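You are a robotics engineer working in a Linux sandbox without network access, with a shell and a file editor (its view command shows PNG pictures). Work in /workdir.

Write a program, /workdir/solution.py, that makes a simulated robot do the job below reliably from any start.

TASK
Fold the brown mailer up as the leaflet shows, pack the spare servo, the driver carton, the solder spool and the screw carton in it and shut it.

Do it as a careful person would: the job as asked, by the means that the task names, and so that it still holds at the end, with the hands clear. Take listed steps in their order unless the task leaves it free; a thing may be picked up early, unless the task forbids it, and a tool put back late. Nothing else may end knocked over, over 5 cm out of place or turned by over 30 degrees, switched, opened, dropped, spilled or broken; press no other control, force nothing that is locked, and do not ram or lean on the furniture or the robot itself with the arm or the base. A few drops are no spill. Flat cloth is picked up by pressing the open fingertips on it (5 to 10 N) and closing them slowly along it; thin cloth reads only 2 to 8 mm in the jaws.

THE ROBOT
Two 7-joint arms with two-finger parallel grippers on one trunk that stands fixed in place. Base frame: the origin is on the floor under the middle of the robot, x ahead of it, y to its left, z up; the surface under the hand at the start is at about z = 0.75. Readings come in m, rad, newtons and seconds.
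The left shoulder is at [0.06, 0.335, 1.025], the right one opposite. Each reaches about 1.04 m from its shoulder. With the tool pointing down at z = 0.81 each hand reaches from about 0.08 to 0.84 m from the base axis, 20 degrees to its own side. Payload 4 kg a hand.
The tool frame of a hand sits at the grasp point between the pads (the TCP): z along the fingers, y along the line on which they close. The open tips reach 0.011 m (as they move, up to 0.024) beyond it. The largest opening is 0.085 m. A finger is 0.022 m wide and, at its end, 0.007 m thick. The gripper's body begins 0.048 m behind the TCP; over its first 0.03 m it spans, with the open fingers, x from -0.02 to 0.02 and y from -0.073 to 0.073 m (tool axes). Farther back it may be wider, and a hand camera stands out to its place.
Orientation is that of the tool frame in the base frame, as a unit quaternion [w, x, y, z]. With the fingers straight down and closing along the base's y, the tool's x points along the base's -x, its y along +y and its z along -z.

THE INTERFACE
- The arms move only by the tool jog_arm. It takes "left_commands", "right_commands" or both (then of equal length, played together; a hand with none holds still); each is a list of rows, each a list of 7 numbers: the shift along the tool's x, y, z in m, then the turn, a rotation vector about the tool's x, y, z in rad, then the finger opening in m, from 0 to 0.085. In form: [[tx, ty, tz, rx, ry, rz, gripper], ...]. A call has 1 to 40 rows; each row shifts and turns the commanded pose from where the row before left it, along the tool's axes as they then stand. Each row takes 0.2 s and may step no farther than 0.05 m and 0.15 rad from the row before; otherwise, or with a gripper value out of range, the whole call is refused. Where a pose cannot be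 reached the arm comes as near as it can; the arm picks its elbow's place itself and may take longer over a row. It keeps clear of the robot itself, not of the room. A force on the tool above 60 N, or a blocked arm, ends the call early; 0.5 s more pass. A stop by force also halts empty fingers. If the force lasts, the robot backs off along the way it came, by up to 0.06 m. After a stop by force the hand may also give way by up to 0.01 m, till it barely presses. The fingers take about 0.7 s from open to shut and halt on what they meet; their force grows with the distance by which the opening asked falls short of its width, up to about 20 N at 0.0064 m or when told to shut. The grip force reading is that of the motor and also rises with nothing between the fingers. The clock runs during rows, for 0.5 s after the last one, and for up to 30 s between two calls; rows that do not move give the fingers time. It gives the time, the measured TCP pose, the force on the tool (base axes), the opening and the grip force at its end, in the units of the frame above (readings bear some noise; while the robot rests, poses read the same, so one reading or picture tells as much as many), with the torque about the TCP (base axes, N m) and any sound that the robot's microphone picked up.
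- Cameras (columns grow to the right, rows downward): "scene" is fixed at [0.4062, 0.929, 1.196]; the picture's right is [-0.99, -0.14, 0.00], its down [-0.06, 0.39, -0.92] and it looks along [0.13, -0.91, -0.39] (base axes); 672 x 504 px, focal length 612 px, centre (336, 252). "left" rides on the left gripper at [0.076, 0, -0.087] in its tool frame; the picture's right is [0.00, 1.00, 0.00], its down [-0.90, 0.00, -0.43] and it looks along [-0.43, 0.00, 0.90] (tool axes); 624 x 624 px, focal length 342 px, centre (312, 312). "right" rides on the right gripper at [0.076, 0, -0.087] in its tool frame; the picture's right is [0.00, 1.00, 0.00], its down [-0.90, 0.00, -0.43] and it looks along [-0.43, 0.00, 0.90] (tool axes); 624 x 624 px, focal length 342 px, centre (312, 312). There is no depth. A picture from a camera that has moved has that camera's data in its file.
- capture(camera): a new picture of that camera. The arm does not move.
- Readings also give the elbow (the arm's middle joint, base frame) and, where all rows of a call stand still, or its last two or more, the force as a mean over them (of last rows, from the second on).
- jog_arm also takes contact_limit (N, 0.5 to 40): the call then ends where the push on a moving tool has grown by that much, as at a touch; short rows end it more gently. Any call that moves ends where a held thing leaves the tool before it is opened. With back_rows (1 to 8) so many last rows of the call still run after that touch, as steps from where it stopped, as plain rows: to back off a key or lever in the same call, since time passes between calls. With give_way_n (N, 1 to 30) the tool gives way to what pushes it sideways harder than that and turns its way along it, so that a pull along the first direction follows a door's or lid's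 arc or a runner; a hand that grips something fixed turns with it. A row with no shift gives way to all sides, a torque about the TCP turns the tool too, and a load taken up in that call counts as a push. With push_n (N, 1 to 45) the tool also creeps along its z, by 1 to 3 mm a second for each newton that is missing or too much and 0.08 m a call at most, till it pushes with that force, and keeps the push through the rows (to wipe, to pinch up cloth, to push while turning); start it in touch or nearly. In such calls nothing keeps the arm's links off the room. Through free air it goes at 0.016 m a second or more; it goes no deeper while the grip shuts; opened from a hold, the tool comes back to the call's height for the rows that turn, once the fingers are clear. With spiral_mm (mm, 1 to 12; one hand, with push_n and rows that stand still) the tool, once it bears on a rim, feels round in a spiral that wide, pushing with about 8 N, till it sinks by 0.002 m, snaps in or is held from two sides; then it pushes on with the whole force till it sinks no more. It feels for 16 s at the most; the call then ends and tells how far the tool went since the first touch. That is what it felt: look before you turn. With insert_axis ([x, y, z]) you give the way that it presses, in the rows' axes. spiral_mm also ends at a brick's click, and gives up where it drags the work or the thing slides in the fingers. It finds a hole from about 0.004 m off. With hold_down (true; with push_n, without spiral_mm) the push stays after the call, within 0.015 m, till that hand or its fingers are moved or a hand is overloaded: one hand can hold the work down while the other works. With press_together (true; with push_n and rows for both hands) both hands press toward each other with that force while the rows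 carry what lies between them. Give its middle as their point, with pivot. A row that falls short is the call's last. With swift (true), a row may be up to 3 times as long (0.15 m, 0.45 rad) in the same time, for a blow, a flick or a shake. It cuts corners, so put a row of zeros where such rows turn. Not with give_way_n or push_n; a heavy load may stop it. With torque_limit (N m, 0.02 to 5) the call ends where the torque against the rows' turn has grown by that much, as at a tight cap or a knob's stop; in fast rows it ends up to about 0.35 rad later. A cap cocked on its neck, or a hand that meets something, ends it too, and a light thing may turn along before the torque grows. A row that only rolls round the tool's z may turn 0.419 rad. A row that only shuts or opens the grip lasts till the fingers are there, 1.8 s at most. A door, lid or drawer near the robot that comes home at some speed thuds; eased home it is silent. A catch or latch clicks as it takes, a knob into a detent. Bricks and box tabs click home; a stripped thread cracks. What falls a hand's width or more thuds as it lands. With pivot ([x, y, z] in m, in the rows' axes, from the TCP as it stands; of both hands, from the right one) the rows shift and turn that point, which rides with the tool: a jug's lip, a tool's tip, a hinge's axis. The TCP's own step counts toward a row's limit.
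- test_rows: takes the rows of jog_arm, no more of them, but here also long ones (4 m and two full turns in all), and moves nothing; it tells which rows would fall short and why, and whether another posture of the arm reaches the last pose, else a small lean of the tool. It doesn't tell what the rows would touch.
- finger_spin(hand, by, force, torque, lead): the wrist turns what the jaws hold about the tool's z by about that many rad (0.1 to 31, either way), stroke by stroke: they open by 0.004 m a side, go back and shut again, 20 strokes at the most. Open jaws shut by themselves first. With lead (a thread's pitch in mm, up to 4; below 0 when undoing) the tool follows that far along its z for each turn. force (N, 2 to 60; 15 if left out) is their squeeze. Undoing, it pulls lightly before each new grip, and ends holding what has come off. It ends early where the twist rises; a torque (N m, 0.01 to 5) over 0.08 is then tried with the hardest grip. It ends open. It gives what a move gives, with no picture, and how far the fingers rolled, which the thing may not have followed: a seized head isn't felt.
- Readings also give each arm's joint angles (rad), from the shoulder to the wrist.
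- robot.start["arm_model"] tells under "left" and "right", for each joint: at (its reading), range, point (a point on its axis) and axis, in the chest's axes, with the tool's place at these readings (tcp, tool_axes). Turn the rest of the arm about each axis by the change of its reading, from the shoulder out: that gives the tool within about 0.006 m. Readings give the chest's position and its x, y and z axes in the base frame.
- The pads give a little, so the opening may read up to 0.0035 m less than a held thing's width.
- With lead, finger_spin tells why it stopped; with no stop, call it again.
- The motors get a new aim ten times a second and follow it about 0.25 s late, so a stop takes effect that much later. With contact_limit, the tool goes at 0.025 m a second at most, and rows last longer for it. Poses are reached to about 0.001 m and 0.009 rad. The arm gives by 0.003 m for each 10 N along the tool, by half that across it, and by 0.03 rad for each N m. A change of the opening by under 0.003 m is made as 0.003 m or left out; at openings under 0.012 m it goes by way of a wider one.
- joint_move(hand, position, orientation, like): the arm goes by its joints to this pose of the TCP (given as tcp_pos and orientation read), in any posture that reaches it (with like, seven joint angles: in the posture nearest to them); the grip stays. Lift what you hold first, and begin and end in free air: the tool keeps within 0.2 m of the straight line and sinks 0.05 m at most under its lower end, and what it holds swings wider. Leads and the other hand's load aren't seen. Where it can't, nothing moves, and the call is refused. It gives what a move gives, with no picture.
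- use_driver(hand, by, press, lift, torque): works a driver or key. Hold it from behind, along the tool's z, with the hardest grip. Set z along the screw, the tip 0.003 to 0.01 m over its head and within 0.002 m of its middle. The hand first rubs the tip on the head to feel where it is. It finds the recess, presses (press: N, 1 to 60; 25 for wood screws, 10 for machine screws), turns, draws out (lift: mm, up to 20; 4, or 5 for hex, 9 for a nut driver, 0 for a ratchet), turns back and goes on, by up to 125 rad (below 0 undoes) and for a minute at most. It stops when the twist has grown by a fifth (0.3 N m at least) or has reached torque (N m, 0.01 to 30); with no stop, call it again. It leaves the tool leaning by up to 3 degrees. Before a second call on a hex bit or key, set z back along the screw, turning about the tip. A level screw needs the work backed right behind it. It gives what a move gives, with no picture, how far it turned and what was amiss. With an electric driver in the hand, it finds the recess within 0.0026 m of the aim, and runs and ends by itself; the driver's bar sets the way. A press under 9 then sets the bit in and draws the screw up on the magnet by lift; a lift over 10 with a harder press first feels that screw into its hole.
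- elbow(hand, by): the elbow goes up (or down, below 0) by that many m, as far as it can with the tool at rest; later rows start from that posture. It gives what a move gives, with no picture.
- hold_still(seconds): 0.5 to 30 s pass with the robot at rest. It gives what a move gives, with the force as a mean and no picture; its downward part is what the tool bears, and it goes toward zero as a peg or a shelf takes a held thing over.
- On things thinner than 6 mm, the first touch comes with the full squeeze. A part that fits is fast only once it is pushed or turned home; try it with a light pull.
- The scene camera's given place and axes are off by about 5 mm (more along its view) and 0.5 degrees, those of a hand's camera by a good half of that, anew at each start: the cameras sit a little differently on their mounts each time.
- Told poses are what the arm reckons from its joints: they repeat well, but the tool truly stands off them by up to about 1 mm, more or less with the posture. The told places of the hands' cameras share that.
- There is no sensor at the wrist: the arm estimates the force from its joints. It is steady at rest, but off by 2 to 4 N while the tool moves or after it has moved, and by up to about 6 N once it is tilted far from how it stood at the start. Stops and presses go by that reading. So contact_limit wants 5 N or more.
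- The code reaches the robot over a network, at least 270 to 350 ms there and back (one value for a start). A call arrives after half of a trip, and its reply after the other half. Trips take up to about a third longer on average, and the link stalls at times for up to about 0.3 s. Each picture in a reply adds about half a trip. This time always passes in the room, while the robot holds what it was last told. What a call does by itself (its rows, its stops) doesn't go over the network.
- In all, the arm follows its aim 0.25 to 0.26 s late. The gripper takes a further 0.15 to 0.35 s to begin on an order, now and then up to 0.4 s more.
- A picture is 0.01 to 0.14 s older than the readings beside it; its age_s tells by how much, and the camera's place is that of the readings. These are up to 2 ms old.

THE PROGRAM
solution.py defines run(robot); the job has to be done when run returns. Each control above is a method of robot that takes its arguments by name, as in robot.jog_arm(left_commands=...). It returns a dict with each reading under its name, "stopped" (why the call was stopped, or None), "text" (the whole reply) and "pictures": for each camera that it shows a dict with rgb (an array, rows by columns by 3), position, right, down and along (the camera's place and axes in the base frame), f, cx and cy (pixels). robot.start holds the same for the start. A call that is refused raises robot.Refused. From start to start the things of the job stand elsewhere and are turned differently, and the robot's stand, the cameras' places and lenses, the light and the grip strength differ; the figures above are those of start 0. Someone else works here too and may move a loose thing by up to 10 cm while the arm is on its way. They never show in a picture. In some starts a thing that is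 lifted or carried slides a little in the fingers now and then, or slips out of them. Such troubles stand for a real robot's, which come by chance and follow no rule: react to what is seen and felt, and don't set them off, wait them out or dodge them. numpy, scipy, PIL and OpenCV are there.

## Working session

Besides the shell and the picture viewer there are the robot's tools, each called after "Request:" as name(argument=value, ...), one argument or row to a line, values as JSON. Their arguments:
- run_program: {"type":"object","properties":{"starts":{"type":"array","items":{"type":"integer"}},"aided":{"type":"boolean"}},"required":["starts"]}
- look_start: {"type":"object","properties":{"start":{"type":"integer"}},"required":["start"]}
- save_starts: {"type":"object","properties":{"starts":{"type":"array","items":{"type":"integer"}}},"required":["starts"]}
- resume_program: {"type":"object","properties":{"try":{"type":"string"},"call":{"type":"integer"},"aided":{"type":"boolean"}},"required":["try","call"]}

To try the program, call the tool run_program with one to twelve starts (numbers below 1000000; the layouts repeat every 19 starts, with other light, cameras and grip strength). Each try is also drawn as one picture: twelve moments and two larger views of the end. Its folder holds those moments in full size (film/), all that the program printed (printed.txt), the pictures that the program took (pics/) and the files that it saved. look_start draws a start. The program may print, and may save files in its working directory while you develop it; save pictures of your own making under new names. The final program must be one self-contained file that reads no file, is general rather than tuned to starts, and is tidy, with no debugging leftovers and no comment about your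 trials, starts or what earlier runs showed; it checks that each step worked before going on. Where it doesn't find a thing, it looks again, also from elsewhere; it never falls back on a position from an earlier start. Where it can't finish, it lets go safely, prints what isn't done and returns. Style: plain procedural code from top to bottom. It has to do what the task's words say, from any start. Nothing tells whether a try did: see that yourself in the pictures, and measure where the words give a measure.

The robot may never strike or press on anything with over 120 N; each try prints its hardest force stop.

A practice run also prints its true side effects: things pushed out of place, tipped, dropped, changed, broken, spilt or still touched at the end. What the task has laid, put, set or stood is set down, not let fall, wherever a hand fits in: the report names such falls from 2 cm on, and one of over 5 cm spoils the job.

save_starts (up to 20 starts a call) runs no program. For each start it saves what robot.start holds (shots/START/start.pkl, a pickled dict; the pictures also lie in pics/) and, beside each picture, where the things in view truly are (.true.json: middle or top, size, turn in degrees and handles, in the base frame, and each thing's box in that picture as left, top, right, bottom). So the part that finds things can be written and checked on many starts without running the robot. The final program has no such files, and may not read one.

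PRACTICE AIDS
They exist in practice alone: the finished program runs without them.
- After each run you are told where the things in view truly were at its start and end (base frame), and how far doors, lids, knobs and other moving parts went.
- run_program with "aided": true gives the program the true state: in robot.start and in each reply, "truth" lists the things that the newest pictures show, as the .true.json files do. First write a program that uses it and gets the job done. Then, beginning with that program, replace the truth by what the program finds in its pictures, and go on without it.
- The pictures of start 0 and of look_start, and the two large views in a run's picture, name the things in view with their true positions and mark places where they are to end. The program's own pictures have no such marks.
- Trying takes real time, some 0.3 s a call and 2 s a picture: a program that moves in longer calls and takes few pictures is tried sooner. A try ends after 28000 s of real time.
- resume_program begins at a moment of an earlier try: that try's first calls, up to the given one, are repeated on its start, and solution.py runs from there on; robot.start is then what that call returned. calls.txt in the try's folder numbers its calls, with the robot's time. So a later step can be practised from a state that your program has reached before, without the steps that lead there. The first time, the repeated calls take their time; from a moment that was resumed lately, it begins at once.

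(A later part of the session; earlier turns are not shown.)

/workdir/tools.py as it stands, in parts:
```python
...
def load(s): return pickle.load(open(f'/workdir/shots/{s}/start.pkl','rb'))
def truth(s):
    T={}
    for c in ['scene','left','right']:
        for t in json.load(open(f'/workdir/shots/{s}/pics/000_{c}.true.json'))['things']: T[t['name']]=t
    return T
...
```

```bash
cd /workdir && cat lib1.py && cat ops.py && cat e.py && cat tools.py && ls runs shots v | head -100
```

```text
import numpy as np, cv2, pickle
from scipy.spatial.transform import Rotation as Rot
np.set_printoptions(suppress=True,precision=1,linewidth=200)
S={}
UP=np.array([0,0,1.])
def quatR(q): return Rot.from_quat([q[1],q[2],q[3],q[0]]).as_matrix()
def Rquat(R):
    q=Rot.from_matrix(R).as_quat(); return [float(q[3]),float(q[0]),float(q[1]),float(q[2])]
def rot(axis,deg): 
    a=np.asarray(axis,float); return Rot.from_rotvec(a/np.linalg.norm(a)*np.radians(deg)).as_matrix()
def frame(z,x):
    z=np.asarray(z,float);z=z/np.linalg.norm(z);x=np.asarray(x,float);x=x-z*(x@z);x/=np.linalg.norm(x)
    return np.column_stack([x,np.cross(z,x),z])
DOWN=frame([0,0,-1],[-1,0,0])
def reach(g): return np.sqrt(57.5**2-(g/2-5.5)**2)-33.4
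def init(robot):
    S['robot']=robot; S['r']=robot.start
    for h in ('left','right'):
        S[h]=(*meas(h),min(85,max(0,1000*robot.start[h+'_grip_width'])))
    S['o']=np.zeros(3);S['B']=np.eye(3)
def meas(h):
    return 1000*np.array(S['r'][h+'_tcp_pos']),quatR(S['r'][h+'_orientation'])
def setbox(x,y,yaw,z=750):
    S['o']=np.array([x,y,z],float);S['B']=rot(UP,yaw)
def P(tip,x=(0,-1,0),z=(0,0,-1),g=0):
    "pose from fingertip centre in box frame; x = camera side"
    R=S['B']@frame(z,x)
    return (S['o']+S['B']@np.asarray(tip,float)-R[:,2]*reach(g),R,g)
def tipnow(h):
    p,R=meas(h); return S['B'].T@(p+R[:,2]*reach(1000*S['r'][h+'_grip_width'])-S['o'])
def force(h): return S['B'].T@np.array(S['r'][h+'_ft_force'])
def split(h,R):
    z=R[:,2]; ax=np.cross([0,0,-1.],z); n=np.linalg.norm(ax)
    sw=ax/max(n,1e-12)*np.arctan2(n,-z[2])
    x=Rot.from_rotvec(-sw).apply(R[:,0]); lo=85 if h=='left' else -85
    return sw,(np.degrees(np.arctan2(x[1],x[0]))-lo)%360+lo
def join(sw,az): return Rot.from_rotvec(sw).as_matrix()@rot(UP,az-180)@DOWN
def angle(h,a,b):
    (s0,a0),(s1,a1)=split(h,a[1]),split(h,b[1])
    if abs(a1-a0)<30: return Rot.from_matrix(a[1].T@b[1]).magnitude()*1.05
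    return np.linalg.norm(s1-s0)+np.radians(abs(a1-a0))
def between(h,a,b,t):
    (s0,a0),(s1,a1)=split(h,a[1]),split(h,b[1])
    return (a[0]+(b[0]-a[0])*t,join(s0+(s1-s0)*t,a0+(a1-a0)*t),a[2]+(b[2]-a[2])*t)
def move(left=None,right=None,step=35,turn=0.13,settle=0,**kw):
    paths={h:([w] if isinstance(w,tuple) else list(w)) for h,w in (('left',left),('right',right)) if w is not None}
    m=max(len(w) for w in paths.values())
    seq={h:[S[h]] for h in paths}
    for i in range(m):
        tg={h:w[min(i,len(w)-1)] for h,w in paths.items()}
        n=1
        for h in paths:
            a=seq[h][-1];b=tg[h]
            n=max(n,int(np.ceil(np.linalg.norm(b[0]-a[0])/step-1e-6)),int(np.ceil(angle(h,a,b)/turn-1e-6)))
        for h in paths:
            a=seq[h][-1]
            seq[h]+=[between(h,a,tg[h],(k+1)/n) for k in range(n)]
    for h in paths: seq[h]+=[seq[h][-1]]*settle
    N=len(next(iter(seq.values())))-1
    for k in range(0,N,40):
        cmd={}
        for h in paths:
            q=seq[h][k:k+41]
            cmd[h+'_commands']=[[*map(float,a[1].T@(b[0]-a[0])/1000),*map(float,Rot.from_matrix(a[1].T@b[1]).as_rotvec()),float(np.clip(b[2]/1000,0,0.085))] for a,b in zip(q,q[1:])]
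        r=S['r']=S['robot'].jog_arm(**cmd,**kw)
        for h in paths: S[h]=seq[h][min(k+40,N)]
        extra=[l for l in r['text'].split('\n') if not l.startswith(('left_','right_','chest','time','left joints','right joints','hardest','stops so'))]
        if extra and not(r['stopped'] and 'as much as was asked' in r['stopped'] and len(extra)==1): print('   !!',' | '.join(extra)[:400])
        if r['stopped'] or 'out of reach' in r['text']:
            for h in paths: S[h]=(*meas(h),S[h][2])
            return r['stopped'] or 'reach'
    return None
def shifted(h,d,g=None):
    p,R,g0=S[h]; return (p+S['B']@np.asarray(d,float),R,g0 if g is None else g)
SHORT=lambda n:''.join(w[0] for w in n.split()[2:]).upper() if n.split()[-1] not in('lid',) else 'LID'
def tr(tag='',cams=('scene',)):
    T={}
    for c in cams:
        r=S['robot'].capture(camera=c)
        for t in r.get('truth',[]): T[t['name']]=t
    m=T.get('brown mailer')
    s=''
    if m: s=f"box {S['B'].T@(1000*np.array(m['centre'])-S['o'])} yaw {m['yaw']} tilt {m['tilt']}"
    print(tag,s,' '.join(f"{SHORT(n)}={t['now']:.0f}" for n,t in sorted(T.items()) if 'now' in t and abs(t['now'])>0.4))
    return T
def st(tag=''):
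    print(tag,*[f"{h[0]}: {tipnow(h)} F{force(h)} g{1000*S['r'][h+'_grip_width']:.1f} ey{S['r'][h+'_elbow'][1]:.2f}" for h in ('left','right')])
def truthbox(T=None):
    if T is None: T={t['name']:t for t in S['robot'].start['truth']}
    m=T['brown mailer']; setbox(1000*m['centre'][0],1000*m['centre'][1],m['yaw'])
def hold(h,n=15):
    r=S['r']=S['robot'].jog_arm(**{h+'_commands':[[0,0,0,0,0,0,S[h][2]/1000]]*3},push_n=n,hold_down=True)
    p,R=meas(h); S[h]=(p+R[:,2]*n/2.5,S[h][1],S[h][2])
    return r
def sc(a): return np.sin(np.radians(a)),np.cos(np.radians(a))
def lean(du,dv,deg):
    s,c=sc(deg); n=np.hypot(du,dv); return (-du/n*s,-dv/n*s,-c)
def look(tag='look'):
    T=tr(tag); truthbox(T); return T
def press(h,uv,n,x,z=(0,0,-1),g=0,z0=3,via=None):
    R=frame(z,x); low=11*abs(R[2,0])+(g/2+7)*abs(R[2,1])
    move(**{h:[P([*uv,via or 60],x,z,g),P([*uv,z0+low+4],x,z,g)]})
    move(**{h:P([*uv,z0+low-n/2.5],x,z,g)},step=4,settle=1)
    F=force(h); d=np.array([-F[0],-F[1],0])/2.0
    S['held']=(h,meas(h)[0])
    st('press')
def follow():
    h,p=S['held']; q=meas(h)[0]; S['o'][:2]+=(q-p)[:2]; S['held']=(h,q)
def up(h,z=120,g=None):
    t=S['B'].T@(S[h][0]+S[h][1][:,2]*reach(S[h][2])-S['o'])
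    return shifted(h,[0,0,max(0,z-t[2])],g)
def kink(h,d,hinge,L,t,x,amax,push=9):
    d=np.array([*d,0.]); e=np.cross(UP,d)*t
    pt=lambda r,z:P(d*(r+11)+e+UP*z,x)
    move(**{h:[pt(hinge+L+8,80),pt(hinge+L+8,10)]})
    move(**{h:[pt(hinge+L+8,-1),pt(hinge+L+8,-1),pt(hinge+L-push,-1)]},step=4,settle=1); st('push')
    move(**{h:[pt(hinge+(L-push)*sc(a)[1],-1+(L-push*0.6)*sc(a)[0]) for a in np.linspace(3,amax,12)]},step=6); st('kinked')
def wallarc(sv,a,r,U,x,z=(0,0,-1)):
    s,c=sc(a); R=frame(z,x); xo=R[:,0]*np.sign(R[1,0]*sv)
    return P(np.array([U,sv*(54+r*c+1.5*s),1.5+r*s-1.5*c])+11*xo,x,z)
def drag(h,x,y,yaw,cam):
    R=frame((0,0,-1),cam)
    press(h,(0,0),14,cam,g=70)
    o0=S['o'].copy(); a0=np.degrees(np.arctan2(S['B'][1,0],S['B'][0,0])); da=(yaw-a0+180)%360-180
    n=int(max(np.hypot(x-o0[0],y-o0[1])/10,abs(da)/3,1))+1; W=[]
    for t in np.linspace(0,1,n+1)[1:]:
        setbox(o0[0]+(x-o0[0])*t,o0[1]+(y-o0[1])*t,a0+da*t); W.append(P([0,0,3-14/2.5],cam,g=70))
    move(**{h:W},settle=2); st('dragged')
    move(**{h:up(h,100)})
F=(0,-1,0); BK=(0,1,0)
def s_place():
    look()
    move(left=P([-250,0,200],F),right=P([0,0,150],F,g=70))
    drag('right',345,180,-90,F)
    move(right=P([150,100,200],F))
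def s_front():
    look()
    move(left=P([0,0,150],F),right=P([0,290,150],F))
    press('left',(0,-10),35,F)
    kink('right',(0,1),217,55,0,F,58)
    move(right=[shifted('right',[0,25,0]),P([0,290,120],F)],step=15); tr('flap'); follow()
    move(right=P([170,150,150],F),left=up('left',30))
    Z=lean(0,1,30)
    press('left',(25,22),35,(1,0,0),Z)
    move(right=[P([170,-130,120],F),P([25,-131,80],F)])
    kink('right',(0,-1),54,58,25,F,60); follow()
    move(right=[shifted('right',[0,-25,0]),P([25,-125,22],F),P([25,-110,22],F),P([25,-88,36],F)]+[wallarc(-1,a,42,25,F) for a in np.linspace(90,152,10)],step=8); st(); tr('over')
    S['robot'].hold_still(seconds=8)
    move(right=[wallarc(-1,a,42,25,F) for a in np.linspace(145,85,7)]+[P([25,-100,45],F),P([25,-100,130],F)],step=12)
    move(left=up('left',150),right=P([150,-50,170],F))
def s_back():
    look()
    Z=lean(-1,0,45)
    move(left=P([-115,-20,150],(1,0,0),Z),right=P([0,290,150],F))
    press('left',(-115,-20),30,(1,0,0),Z)
    U=-20; W=[P([U,295,60],F),P([U,295,3],F)]
    move(right=W); W=[]
    for a in [0,3,6,10,15,20,27,35,45,55,65,75,85,95,105,115]:
        b=min(9,1+a); c=28+min(12,a*1.2)
        p1=np.array([54+58*sc(a)[1]+105*sc(a+b)[1],58*sc(a)[0]+105*sc(a+b)[0]]); dd=np.array(sc(a+b+c)[::-1])
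        q=p1+dd*55
        if a+b+c<90: q=q-[0,22]
        else: q=p1+dd*33
        W.append(P([U,q[0]+12,max(q[1],3)],F))
    move(right=W[:7],step=8); st(); tr('r1')
    move(right=W[7:],step=15); st(); tr('r2')
    move(right=[shifted('right',[0,0,40]),P([U,100,270],F),P([U,220,270],F)]); tr('free')
def s_back2():
    U=-20; follow()
    Z=lean(0,1,28)
    move(right=[P([U,220,250],BK),P([U,190,120],BK,Z),P([U,160,35],BK,Z)])
    move(right=[wallarc(1,a,45,U,BK,lean(0,1,np.clip((118-a)*0.6,0,28))) for a in np.linspace(55,152,17)],step=8); st(); tr('over')
    S['robot'].hold_still(seconds=8)
    move(right=[wallarc(1,a,45,U,BK,lean(0,1,np.clip((118-a)*0.6,0,28))) for a in np.linspace(145,70,10)]+[P([U,140,60],BK,Z),P([U,190,250],BK)],step=15)
    move(left=up('left',150))
    tr('done')
def run(robot):
    init(robot)
    s_place(); s_front(); s_back(); s_back2()
import pickle,json,numpy as np,cv2
from PIL import Image
def load(s): return pickle.load(open(f'/workdir/shots/{s}/start.pkl','rb'))
def truth(s):
    T={}
    for c in ['scene','left','right']:
        for t in json.load(open(f'/workdir/shots/{s}/pics/000_{c}.true.json'))['things']: T[t['name']]=t
    return T
def proj(p,P):
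    d=np.asarray(P,float)-np.asarray(p['position'])
    z=d@np.asarray(p['along'])
    return np.stack([p['cx']+p['f']*(d@np.asarray(p['right']))/z,p['cy']+p['f']*(d@np.asarray(p['down']))/z],-1)
def rect(p,o,ex,ey,xs,ys):
    X,Y=np.meshgrid(xs,ys)
    P=np.asarray(o)+X[...,None]*np.asarray(ex)+Y[...,None]*np.asarray(ey)
    uv=proj(p,P).astype(np.float32)-0.5
    return cv2.remap(p['rgb'],uv[...,0],uv[...,1],cv2.INTER_CUBIC)
def loadpic(path):
    p=json.load(open(path.replace('.png','.json'))); p['rgb']=np.array(Image.open(path).convert('RGB')); return p
runs:
002_start16
003_start16
004_start16
005_start16
006_start16
007_start16
008_start16
009_start16
010_start16
011_start16
012_start16
013_start16
014_start16

shots:
0
1
10
11
12
13
14
15
16
17
18
2
3
4
5
6
7
8
9

v:
a.png
leaf.png
scenes0.png
scenes1.png
```

View /workdir/start0/pics/000_scene.png

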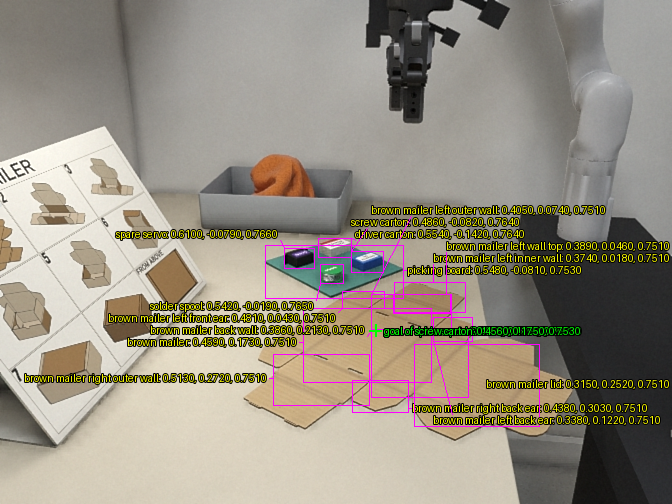

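View /workdir/v/leaf.png

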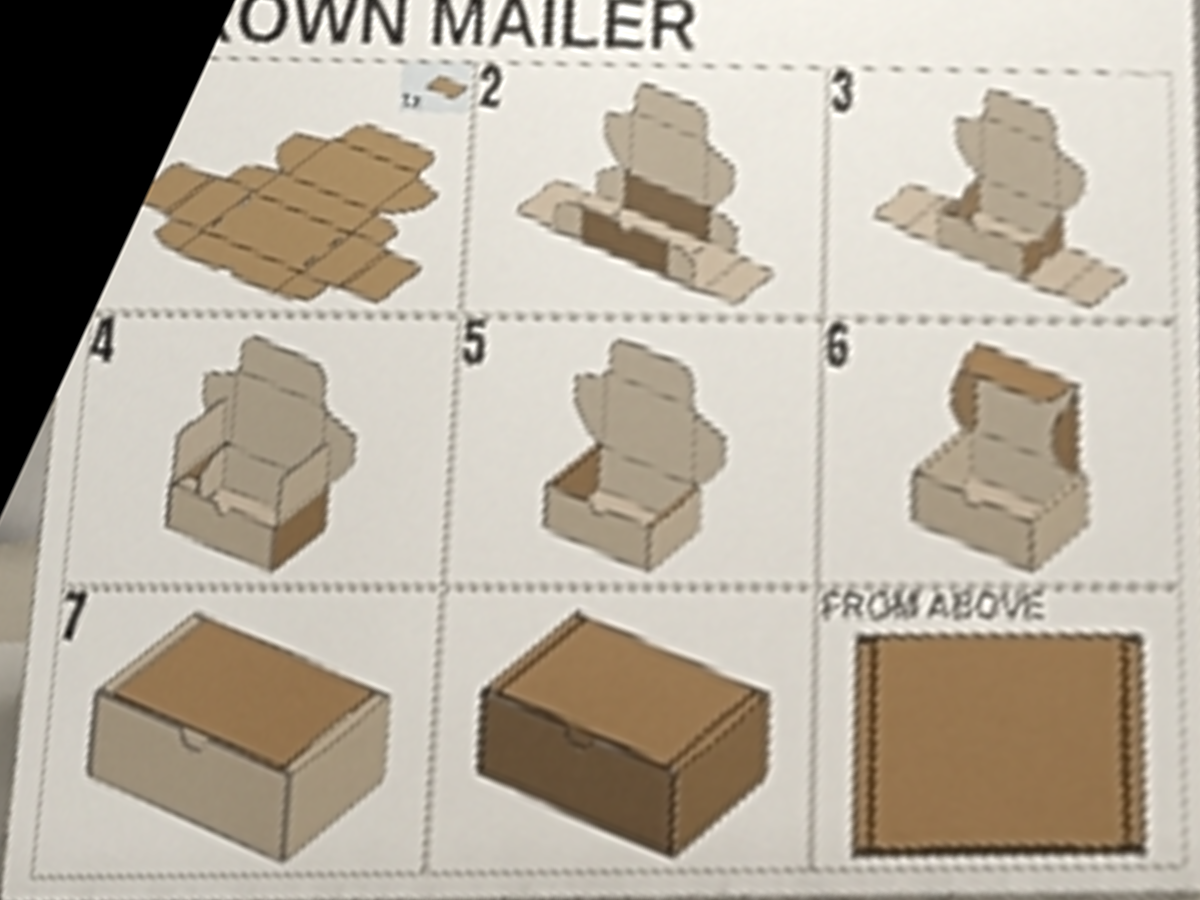

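```bash
cd /workdir && ls runs/013_start16 runs/014_start16 && cat runs/013_start16/printed.txt | tail -30 && cat runs/014_start16/printed.txt | tail -30; python3 -c "
from tools import *
for s in range(19):
    T=truth(s); m=T.get('brown mailer'); b=T.get('picking board')
    print(s, m and (m['centre'],m['yaw']), b and (b['centre'],b['yaw']), [(k,v.get('centre')) for k,v in T.items() if 'mailer' not in k and k not in ('picking board','spare servo','driver carton','solder spool','screw carton')])
"
```

```text
runs/013_start16:
calls.txt
film
film.png
pics
printed.txt
solution.py

runs/014_start16:
calls.txt
film
film.png
pics
printed.txt
solution.py
0 l: [-25.4 -37.1  33.5] F[ 1.1 -4.   2.6] g0.0 ey0.30 r: [-0.8 20.4  7.9] F[ 5.  10.8 31.7] g85.5 ey-0.14
 in box [-0.9 -1.1  1. ] yaw -96.0 tilt 0 FW=134
 out box [-1.9 -1.2  1. ] yaw -96.0 tilt 0 FW=74
25 l: [-25.4 -37.1  33.2] F[ 0.7 -2.9  2.1] g0.0 ey0.30 r: [-1.  19.9  7.9] F[ 4.8 10.5 31.8] g85.5 ey-0.14
 in box [-1.9 -1.2  1. ] yaw -96.0 tilt 0 FW=134
 out box [-1.8 -2.2  1. ] yaw -96.0 tilt 0 FW=80 LFE=-1 RFE=-1
0 l: [-25.3 -37.1  33.1] F[-0.2 -4.7  2.6] g0.0 ey0.30 r: [-1.4 19.3  7.9] F[ 5.1  8.9 33.4] g86.1 ey-0.14
 in box [-1.8 -2.2  1. ] yaw -96.0 tilt 0 FW=135 LFE=-1 RFE=-1
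 out box [-1.8 -2.2  1. ] yaw -96.0 tilt 0 FW=80 LFE=-1 RFE=-1
145 l: [-25.2 -34.2  29.5] F[ 0.3 -8.2  6.4] g0.0 ey0.30 r: [-1.5 19.   7.9] F[ 5.1  8.8 33.5] g86.1 ey-0.14
 in box [-1.8 -2.2  1. ] yaw -96.0 tilt 0 FW=142 LFE=-14 RFE=-14
 out box [-1.8 -2.2  1. ] yaw -96.0 tilt 0 FW=82 LFE=-1 RFE=-1
155 l: [-25.3 -31.2  25.4] F[ -1.3 -12.2  15.1] g0.0 ey0.30 r: [-1.5 18.7  8.1] F[ 5.1  8.5 33.6] g86.1 ey-0.14
 in box [-1.8 -2.2  1. ] yaw -96.0 tilt 0 FW=148 LFE=-32 RFE=-32
 out box [-2.8 -2.3  1. ] yaw -96.0 tilt 0 FW=86 LFE=-16 RFE=-16
165 l: [-25.4 -28.1  17.7] F[ -0.8 -11.2  14.3] g0.0 ey0.29 r: [-1.5 18.4  8.1] F[ 4.9  8.5 33.2] g86.1 ey-0.14
 in box [-2.8 -2.3  1. ] yaw -96.0 tilt 0 FW=159 LFE=-71 RFE=-71
 out box [-2.8 -2.3  1. ] yaw -96.0 tilt 0 FW=91 LFE=-35 RFE=-35
175 l: [-25.4 -27.2  16.1] F[ -1.4 -15.5  25.1] g0.0 ey0.29 r: [-1.6 18.3  8.1] F[ 5.1  9.4 33.9] g86.1 ey-0.14
 in box [-2.8 -2.3  1. ] yaw -96.0 tilt 0 FW=161 LFE=-79 RFE=-79
 out box [-2.7 -3.3  1. ] yaw -96.0 tilt 0 FW=94 LFE=-41 RFE=-41
-52 l: [-25.6 -51.4  44.4] F[1.  2.6 1.2] g0.0 ey0.31 r: [-1.9 18.   8.1] F[ 5.3  7.7 34.1] g86.1 ey-0.14
 in box [-2.7 -3.3  1. ] yaw -96.0 tilt 0 FW=81 LFE=-41 RFE=-41
 out box [-2.7 -3.3  1. ] yaw -96.0 tilt 0 FW=81 LFE=-40 RFE=-40
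-60 l: [-25.5 -56.3  45.3] F[-1.   7.   2.3] g0.0 ey0.30 r: [-2.5 15.4  8.1] F[ 4.8  6.7 35.7] g86.1 ey-0.14
 in box [-3.5 -5.4  2. ] yaw -96.0 tilt 0 BW=0 FW=78 LFE=-37 RFE=-38
 out box [-3.5 -5.4  1. ] yaw -96.0 tilt 0 FW=80 LFE=-37 RFE=-38
-70 l: [-25.9 -64.5  47.5] F[-3.   8.1  5.8] g0.0 ey0.30 r: [-2.9 13.3  9.1] F[ 6.8  1.6 36.4] g86.1 ey-0.14
 in box [-4.2 -7.5  4. ] yaw -96.0 tilt 2 BW=2 FW=68 LFE=-35 LOW=0 RFE=-36
 out box [-4.1 -8.5  1. ] yaw -96.0 tilt 0 FW=79 LFE=-33 LOW=0 RFE=-34
   !! right hand out of reach, approached as far as the arm can: row 7 (row 7: joint 4 at its end (1 is at the shoulder); short by 0.023 m and 0.017 rad)
press l: [ 0.7 -9.9  2.6] F[-2.9 -6.2 33.4] g0.0 ey0.28 r: [ 16.3 238.9 159.5] F[ 1.4  1.1 -1.2] g0.0 ey-0.11
   !! right hand out of reach, approached as far as the arm can: row 1 (row 1: joint 4 at its end (1 is at the shoulder); short by 0.022 m and 0.0 rad)
   !! right hand out of reach, approached as far as the arm can: row 18 (row 18: joint 4 at its end (1 is at the shoulder); short by 0.005 m and 0.0 rad)
push l: [ 0.8 -9.8  2.7] F[-2.6 -5.9 33.4] g0.0 ey0.28 r: [  9.6 262.   84.9] F[ 2.5 -1.1 -0.2] g0.0 ey-0.11
   !! right hand out of reach, approached as far as the arm can: row 12 (row 12: joint 4 at its end (1 is at the shoulder); short by 0.006 m and 0.017 rad)
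kinked l: [ 0.9 -9.7  2.7] F[-2.6 -5.8 33.4] g0.0 ey0.28 r: [  3.8 269.7  22.7] F[ 1.5 -0.5 -0.8] g0.0 ey-0.10
   !! right hand out of reach, approached as far as the arm can: row 1 (row 1: joint 4 at its end (1 is at the shoulder); short by 0.008 m and 0.0 rad)
flap box [-0.1  1.   1. ] yaw -96.0 tilt 0 
press l: [25.8 22.2  3.6] F[-0.5 -5.9 24.2] g0.0 ey0.21 r: [170.2 149.8 149.8] F[ 1.9  0.5 -0.8] g0.0 ey-0.37
push l: [26.3 25.   3.8] F[ 0.4 -1.6 21.5] g0.0 ey0.21 r: [  25.7 -119.1    1.3] F[ 2.7 -8.8  0.6] g0.0 ey-0.17
kinked l: [26.3 25.3  3.8] F[ 0.5 -1.5 21.2] g0.0 ey0.21 r: [ 25.5 -89.5  46.6] F[ 1.6 -0.1 -2. ] g0.0 ey-0.19
 l: [25.8 22.5  3.8] F[ 0.6 -1.4 21.2] g0.0 ey0.21 r: [ 25.4 -27.8  24.3] F[ 1.2  0.4 -1. ] g0.0 ey-0.21
over box [-0.1  1.   1. ] yaw -96.0 tilt 0 ROW=1
look box [0. 0. 2.] yaw -97.0 tilt 0 ROW=0
   !! right hand out of reach, approached as far as the arm can: row 10 (row 10: joint 4 at its end (1 is at the shoulder); short by 0.017 m and 0.0 rad)
press l: [-114.6  -20.7   10.1] F[-0.1 -0.7 30. ] g0.0 ey0.55 r: [ 21.2 245.3 153. ] F[ 1.2  0.1 -0.4] g0.0 ey-0.13
   !! right hand out of reach, approached as far as the arm can: row 1 (row 1: joint 4 at its end (1 is at the shoulder); short by 0.019 m and 0.0 rad)
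   !! right hand out of reach, approached as far as the arm can: row 7 (row 7: joint 4 at its end (1 is at the shoulder); short by 0.008 m and 0.0 rad)
 l: [-114.6  -20.7   10.1] F[ 0.1 -0.7 29.7] g0.0 ey0.55 r: [  7.5 255.6 100.4] F[ 1.9  1.9 -0.6] g0.0 ey-0.11
r1 box [0. 0. 2.] yaw -97.0 tilt 0 LWT=1
 l: [-114.5  -20.7   10.2] F[ 0.2 -0.6 29.7] g0.0 ey0.55 r: [-20.3 -48.8 148.7] F[ 1.5  1.2 -1.1] g0.0 ey-0.17
r2 box [0. 0. 2.] yaw -97.0 tilt 0 LWT=1 ROW=0
   !! right hand out of reach, approached as far as the arm can: row 9 (row 9: joint 4, 6 at its end (1 is at the shoulder); short by 0.02 m and 0.0 rad)
free box [0. 0. 2.] yaw -97.0 tilt 0 LWT=1
   !! right hand out of reach, approached as far as the arm can: row 4 (row 4: joint 4, 6 at its end (1 is at the shoulder); short by 0.005 m and 0.122 rad)
 l: [-114.5  -20.7   10.2] F[ 0.4 -0.2 29.5] g0.0 ey0.55 r: [-19.9  26.7  24.1] F[ 2.1  0.7 -0.8] g0.0 ey-0.18
over box [-0.1 -0.   2. ] yaw -97.0 tilt 0 LWT=1 ROW=0
   !! right hand out of reach, approached as far as the arm can: row 12 (row 12: joint 4 at its end (1 is at the shoulder); short by 0.012 m and 0.0 rad)
done box [-0.1 -0.   2. ] yaw -97.0 tilt 0 LWT=1
0 ([0.459, 0.173, 0.751], 61.0) ([0.548, -0.081, 0.753], -132.0) []
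1 ([0.367, 0.246, 0.751], -114.0) ([0.336, -0.169, 0.753], 168.0) []
2 ([0.436, 0.207, 0.751], -159.0) ([0.365, -0.14, 0.753], 70.0) [('orange t-shirt', [0.665, -0.364, 0.789]), ('shirt tub', [0.655, -0.355, 0.79])]
3 ([0.432, 0.143, 0.751], -132.0) ([0.376, -0.249, 0.753], 86.0) []
4 ([0.403, 0.151, 0.751], -27.0) ([0.329, -0.153, 0.753], 18.0) [('orange t-shirt', [0.615, -0.414, 0.789]), ('shirt tub', [0.605, -0.405, 0.79])]
5 ([0.39, 0.251, 0.751], -92.0) ([0.46, -0.103, 0.753], -87.0) []
6 ([0.439, 0.159, 0.751], -168.0) ([0.5, -0.21, 0.753], -90.0) []
7 ([0.322, 0.162, 0.751], -108.0) ([0.433, -0.109, 0.753], 160.0) []
8 ([0.403, 0.184, 0.751], -50.0) ([0.387, -0.117, 0.753], -90.0) []
9 ([0.455, 0.071, 0.751], 4.0) ([0.479, -0.201, 0.753], -136.0) [('orange t-shirt', [0.665, -0.464, 0.789]), ('shirt tub', [0.655, -0.455, 0.79])]
10 ([0.33, 0.033, 0.751], -115.0) None [('orange t-shirt', [0.615, -0.514, 0.789]), ('shirt tub', [0.605, -0.505, 0.79])]
11 ([0.367, 0.148, 0.751], -123.0) ([0.469, -0.193, 0.753], -90.0) [('orange t-shirt', [0.665, -0.464, 0.789])]
12 ([0.49, 0.14, 0.751], -156.0) ([0.543, -0.283, 0.753], -94.0) []
13 ([0.35, 0.163, 0.751], 28.0) ([0.326, -0.225, 0.753], 95.0) [('orange t-shirt', [0.615, -0.464, 0.789]), ('shirt tub', [0.605, -0.455, 0.79])]
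14 ([0.359, 0.238, 0.751], -83.0) None []
15 ([0.485, 0.122, 0.751], -53.0) ([0.398, -0.211, 0.753], 100.0) []
16 ([0.416, 0.099, 0.751], -96.0) ([0.401, -0.24, 0.753], -89.0) []
17 ([0.358, 0.183, 0.751], -124.0) ([0.485, -0.138, 0.753], -5.0) [('orange t-shirt', [0.665, -0.414, 0.789]), ('shirt tub', [0.655, -0.405, 0.79])]
18 ([0.331, 0.222, 0.751], -76.0) None []
```

```bash
cd /workdir && python3 -c "
from tools import *
s=load(16)
for h in ('left','right'):
    m=s['arm_model'][h]
    print(h,m)
print(s.keys())
"; cat runs/014_start16/calls.txt | head -20; cat runs/012_start16/solution.py | tail -40
```

```text
left {'at': [0.04032, 0.42394, -0.72344, 1.44077, 0.2803, 1.38125, 2.36981], 'range': [[-3.05433, 3.05433], [-2.19911, 2.19911], [-3.05433, 3.05433], [0.03491, 2.53073], [-3.05433, 3.05433], [-2.04204, 2.04204], [-3.05433, 3.05433]], 'point': [[0.06, 0.33, -0.1284], [0.0602, 0.3354, 0.0], [0.147, 0.3383, 0.1918], [0.2294, 0.3302, 0.3852], [0.372, 0.1827, 0.3479], [0.4464, 0.11, 0.328], [0.4464, 0.1097, 0.1606]], 'axis': [[0.0, 0.0, -1.0], [0.0403, 0.9992, 0.0], [0.4111, -0.0166, 0.9115], [0.6331, 0.7246, -0.2723], [0.7037, -0.6853, -0.1876], [0.6976, 0.7165, -0.0006], [0.0002, -0.0011, -1.0]], 'slides': [False, False, False, False, False, False, False], 'tcp': [0.4464, 0.1095, 0.0185], 'tool_axes': [[-1.0, 0.0002, -0.0002], [0.0002, 1.0, -0.0011], [0.0002, -0.0011, -1.0]]}
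right {'at': [-0.70633, 0.6271, -1.43641, 1.53938, 0.62221, 1.51721, 2.40454], 'range': [[-3.05433, 3.05433], [-2.19911, 2.19911], [-3.05433, 3.05433], [0.03491, 2.53073], [-3.05433, 3.05433], [-2.04204, 2.04204], [-3.05433, 3.05433]], 'point': [[0.06, -0.33, -0.1284], [0.0565, -0.3341, 0.0], [0.1463, -0.4191, 0.1704], [0.2369, -0.4952, 0.3444], [0.3876, -0.3513, 0.337], [0.4658, -0.2801, 0.3314], [0.4658, -0.28, 0.164]], 'axis': [[0.0, 0.0, 1.0], [0.649, 0.7608, 0.0], [-0.4464, 0.3808, -0.8097], [-0.5235, 0.6227, 0.5815], [-0.7393, -0.6712, 0.0532], [-0.6722, 0.7404, -0.0007], [-0.0008, 0.0003, 1.0]], 'slides': [False, False, False, False, False, False, False], 'tcp': [0.4659, -0.2801, 0.0219], 'tool_axes': [[-1.0, -0.0001, -0.0008], [-0.0001, 1.0, -0.0003], [0.0008, -0.0003, -1.0]]}
dict_keys(['stopped', 'text', 'time', 'left_tcp_pos', 'left_orientation', 'left_ft_force', 'left_wrist_torque', 'left_grip_width', 'left_finger_force', 'left_joint angles', 'left_elbow', 'right_tcp_pos', 'right_orientation', 'right_ft_force', 'right_wrist_torque', 'right_grip_width', 'right_finger_force', 'right_joint angles', 'right_elbow', 'chest position', 'chest axes', 'pictures', 'arm_model'])
1 0.2 s capture
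2 4.4 s jog_arm
3 6.2 s jog_arm
4 8.4 s jog_arm
5 10.2 s jog_arm
6 12.4 s jog_arm
7 14.2 s jog_arm
8 14.6 s capture
9 17.7 s jog_arm
10 19.5 s jog_arm
11 21.5 s jog_arm
12 22.7 s jog_arm
13 27.9 s jog_arm
14 31.9 s jog_arm
15 33.2 s jog_arm
16 33.6 s capture
17 36.6 s jog_arm
18 41.3 s jog_arm
19 43.3 s jog_arm
20 47.7 s jog_arm
        for t in r.get('truth',[]): T[t['name']]=t
    m=T.get('brown mailer')
    s=''
    if m: s=f"box {S['B'].T@(1000*np.array(m['centre'])-S['o'])} yaw {m['yaw']} tilt {m['tilt']}"
    print(tag,s,' '.join(f"{SHORT(n)}={t['now']:.0f}" for n,t in sorted(T.items()) if 'now' in t and abs(t['now'])>0.4))
    return T
def st(tag=''):
    print(tag,*[f"{h[0]}: {tipnow(h)} F{force(h)} g{1000*S['r'][h+'_grip_width']:.1f} ey{S['r'][h+'_elbow'][1]:.2f}" for h in ('left','right')])
def truthbox(T=None):
    if T is None: T={t['name']:t for t in S['robot'].start['truth']}
    m=T['brown mailer']; setbox(1000*m['centre'][0],1000*m['centre'][1],m['yaw'])
def hold(h,n=15):
    r=S['r']=S['robot'].jog_arm(**{h+'_commands':[[0,0,0,0,0,0,S[h][2]/1000]]*3},push_n=n,hold_down=True)
    p,R=meas(h); S[h]=(p+R[:,2]*n/2.5,S[h][1],S[h][2])
    return r
def run(robot):
    init(robot); truthbox()
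    X=(0,-1,0); U=-25
    Z=(0,-0.6,-1)
    move(left=P([U,-135,100],x=X),right=P([0,45,150],x=(-1,0,0),g=85))
    move(right=P([0,15,100],x=(0,1,0),g=85,z=Z))
    move(right=P([0,15,10],x=(0,1,0),g=85,z=Z))
    r=hold('right',35); st('hold')
    z=-0.5
    move(left=P([U,-130,10],x=X))
    move(left=P([U,-130,z],x=X),settle=2); st()
    move(left=P([U,-114,z],x=X),step=3,settle=1); st()
    L=58
    for A in ((3,6,10,15),(20,25,30),(35,40,45)):
        move(left=[P([U,-54-11-(L-9)*np.cos(np.radians(a)),z+(L-6)*np.sin(np.radians(a))],x=X) for a in A],step=5); st(); T=tr(A)
    if T['brown mailer front wall']['now']<10: return
    move(left=P([U,-130,35],x=X),step=5,settle=2); st(); tr('out')
    move(left=P([U,-130,0.5],x=X),step=5,settle=2)
    move(left=P([U,-120,0.5],x=X),step=5,settle=2); st()
    move(left=P([U,-98,25],x=X),step=5,settle=2); st(); tr()
    for v in (-80,-68,-61,-55,-45,-30):
        move(left=P([U,v,20],x=X),step=4,settle=2); st(v); tr('  in')
        if v>-90:
            move(left=P([U,min(v-50,-115),15],x=X),step=6,settle=2); tr('  out')
    robot.hold_still(seconds=20); tr('later')
```

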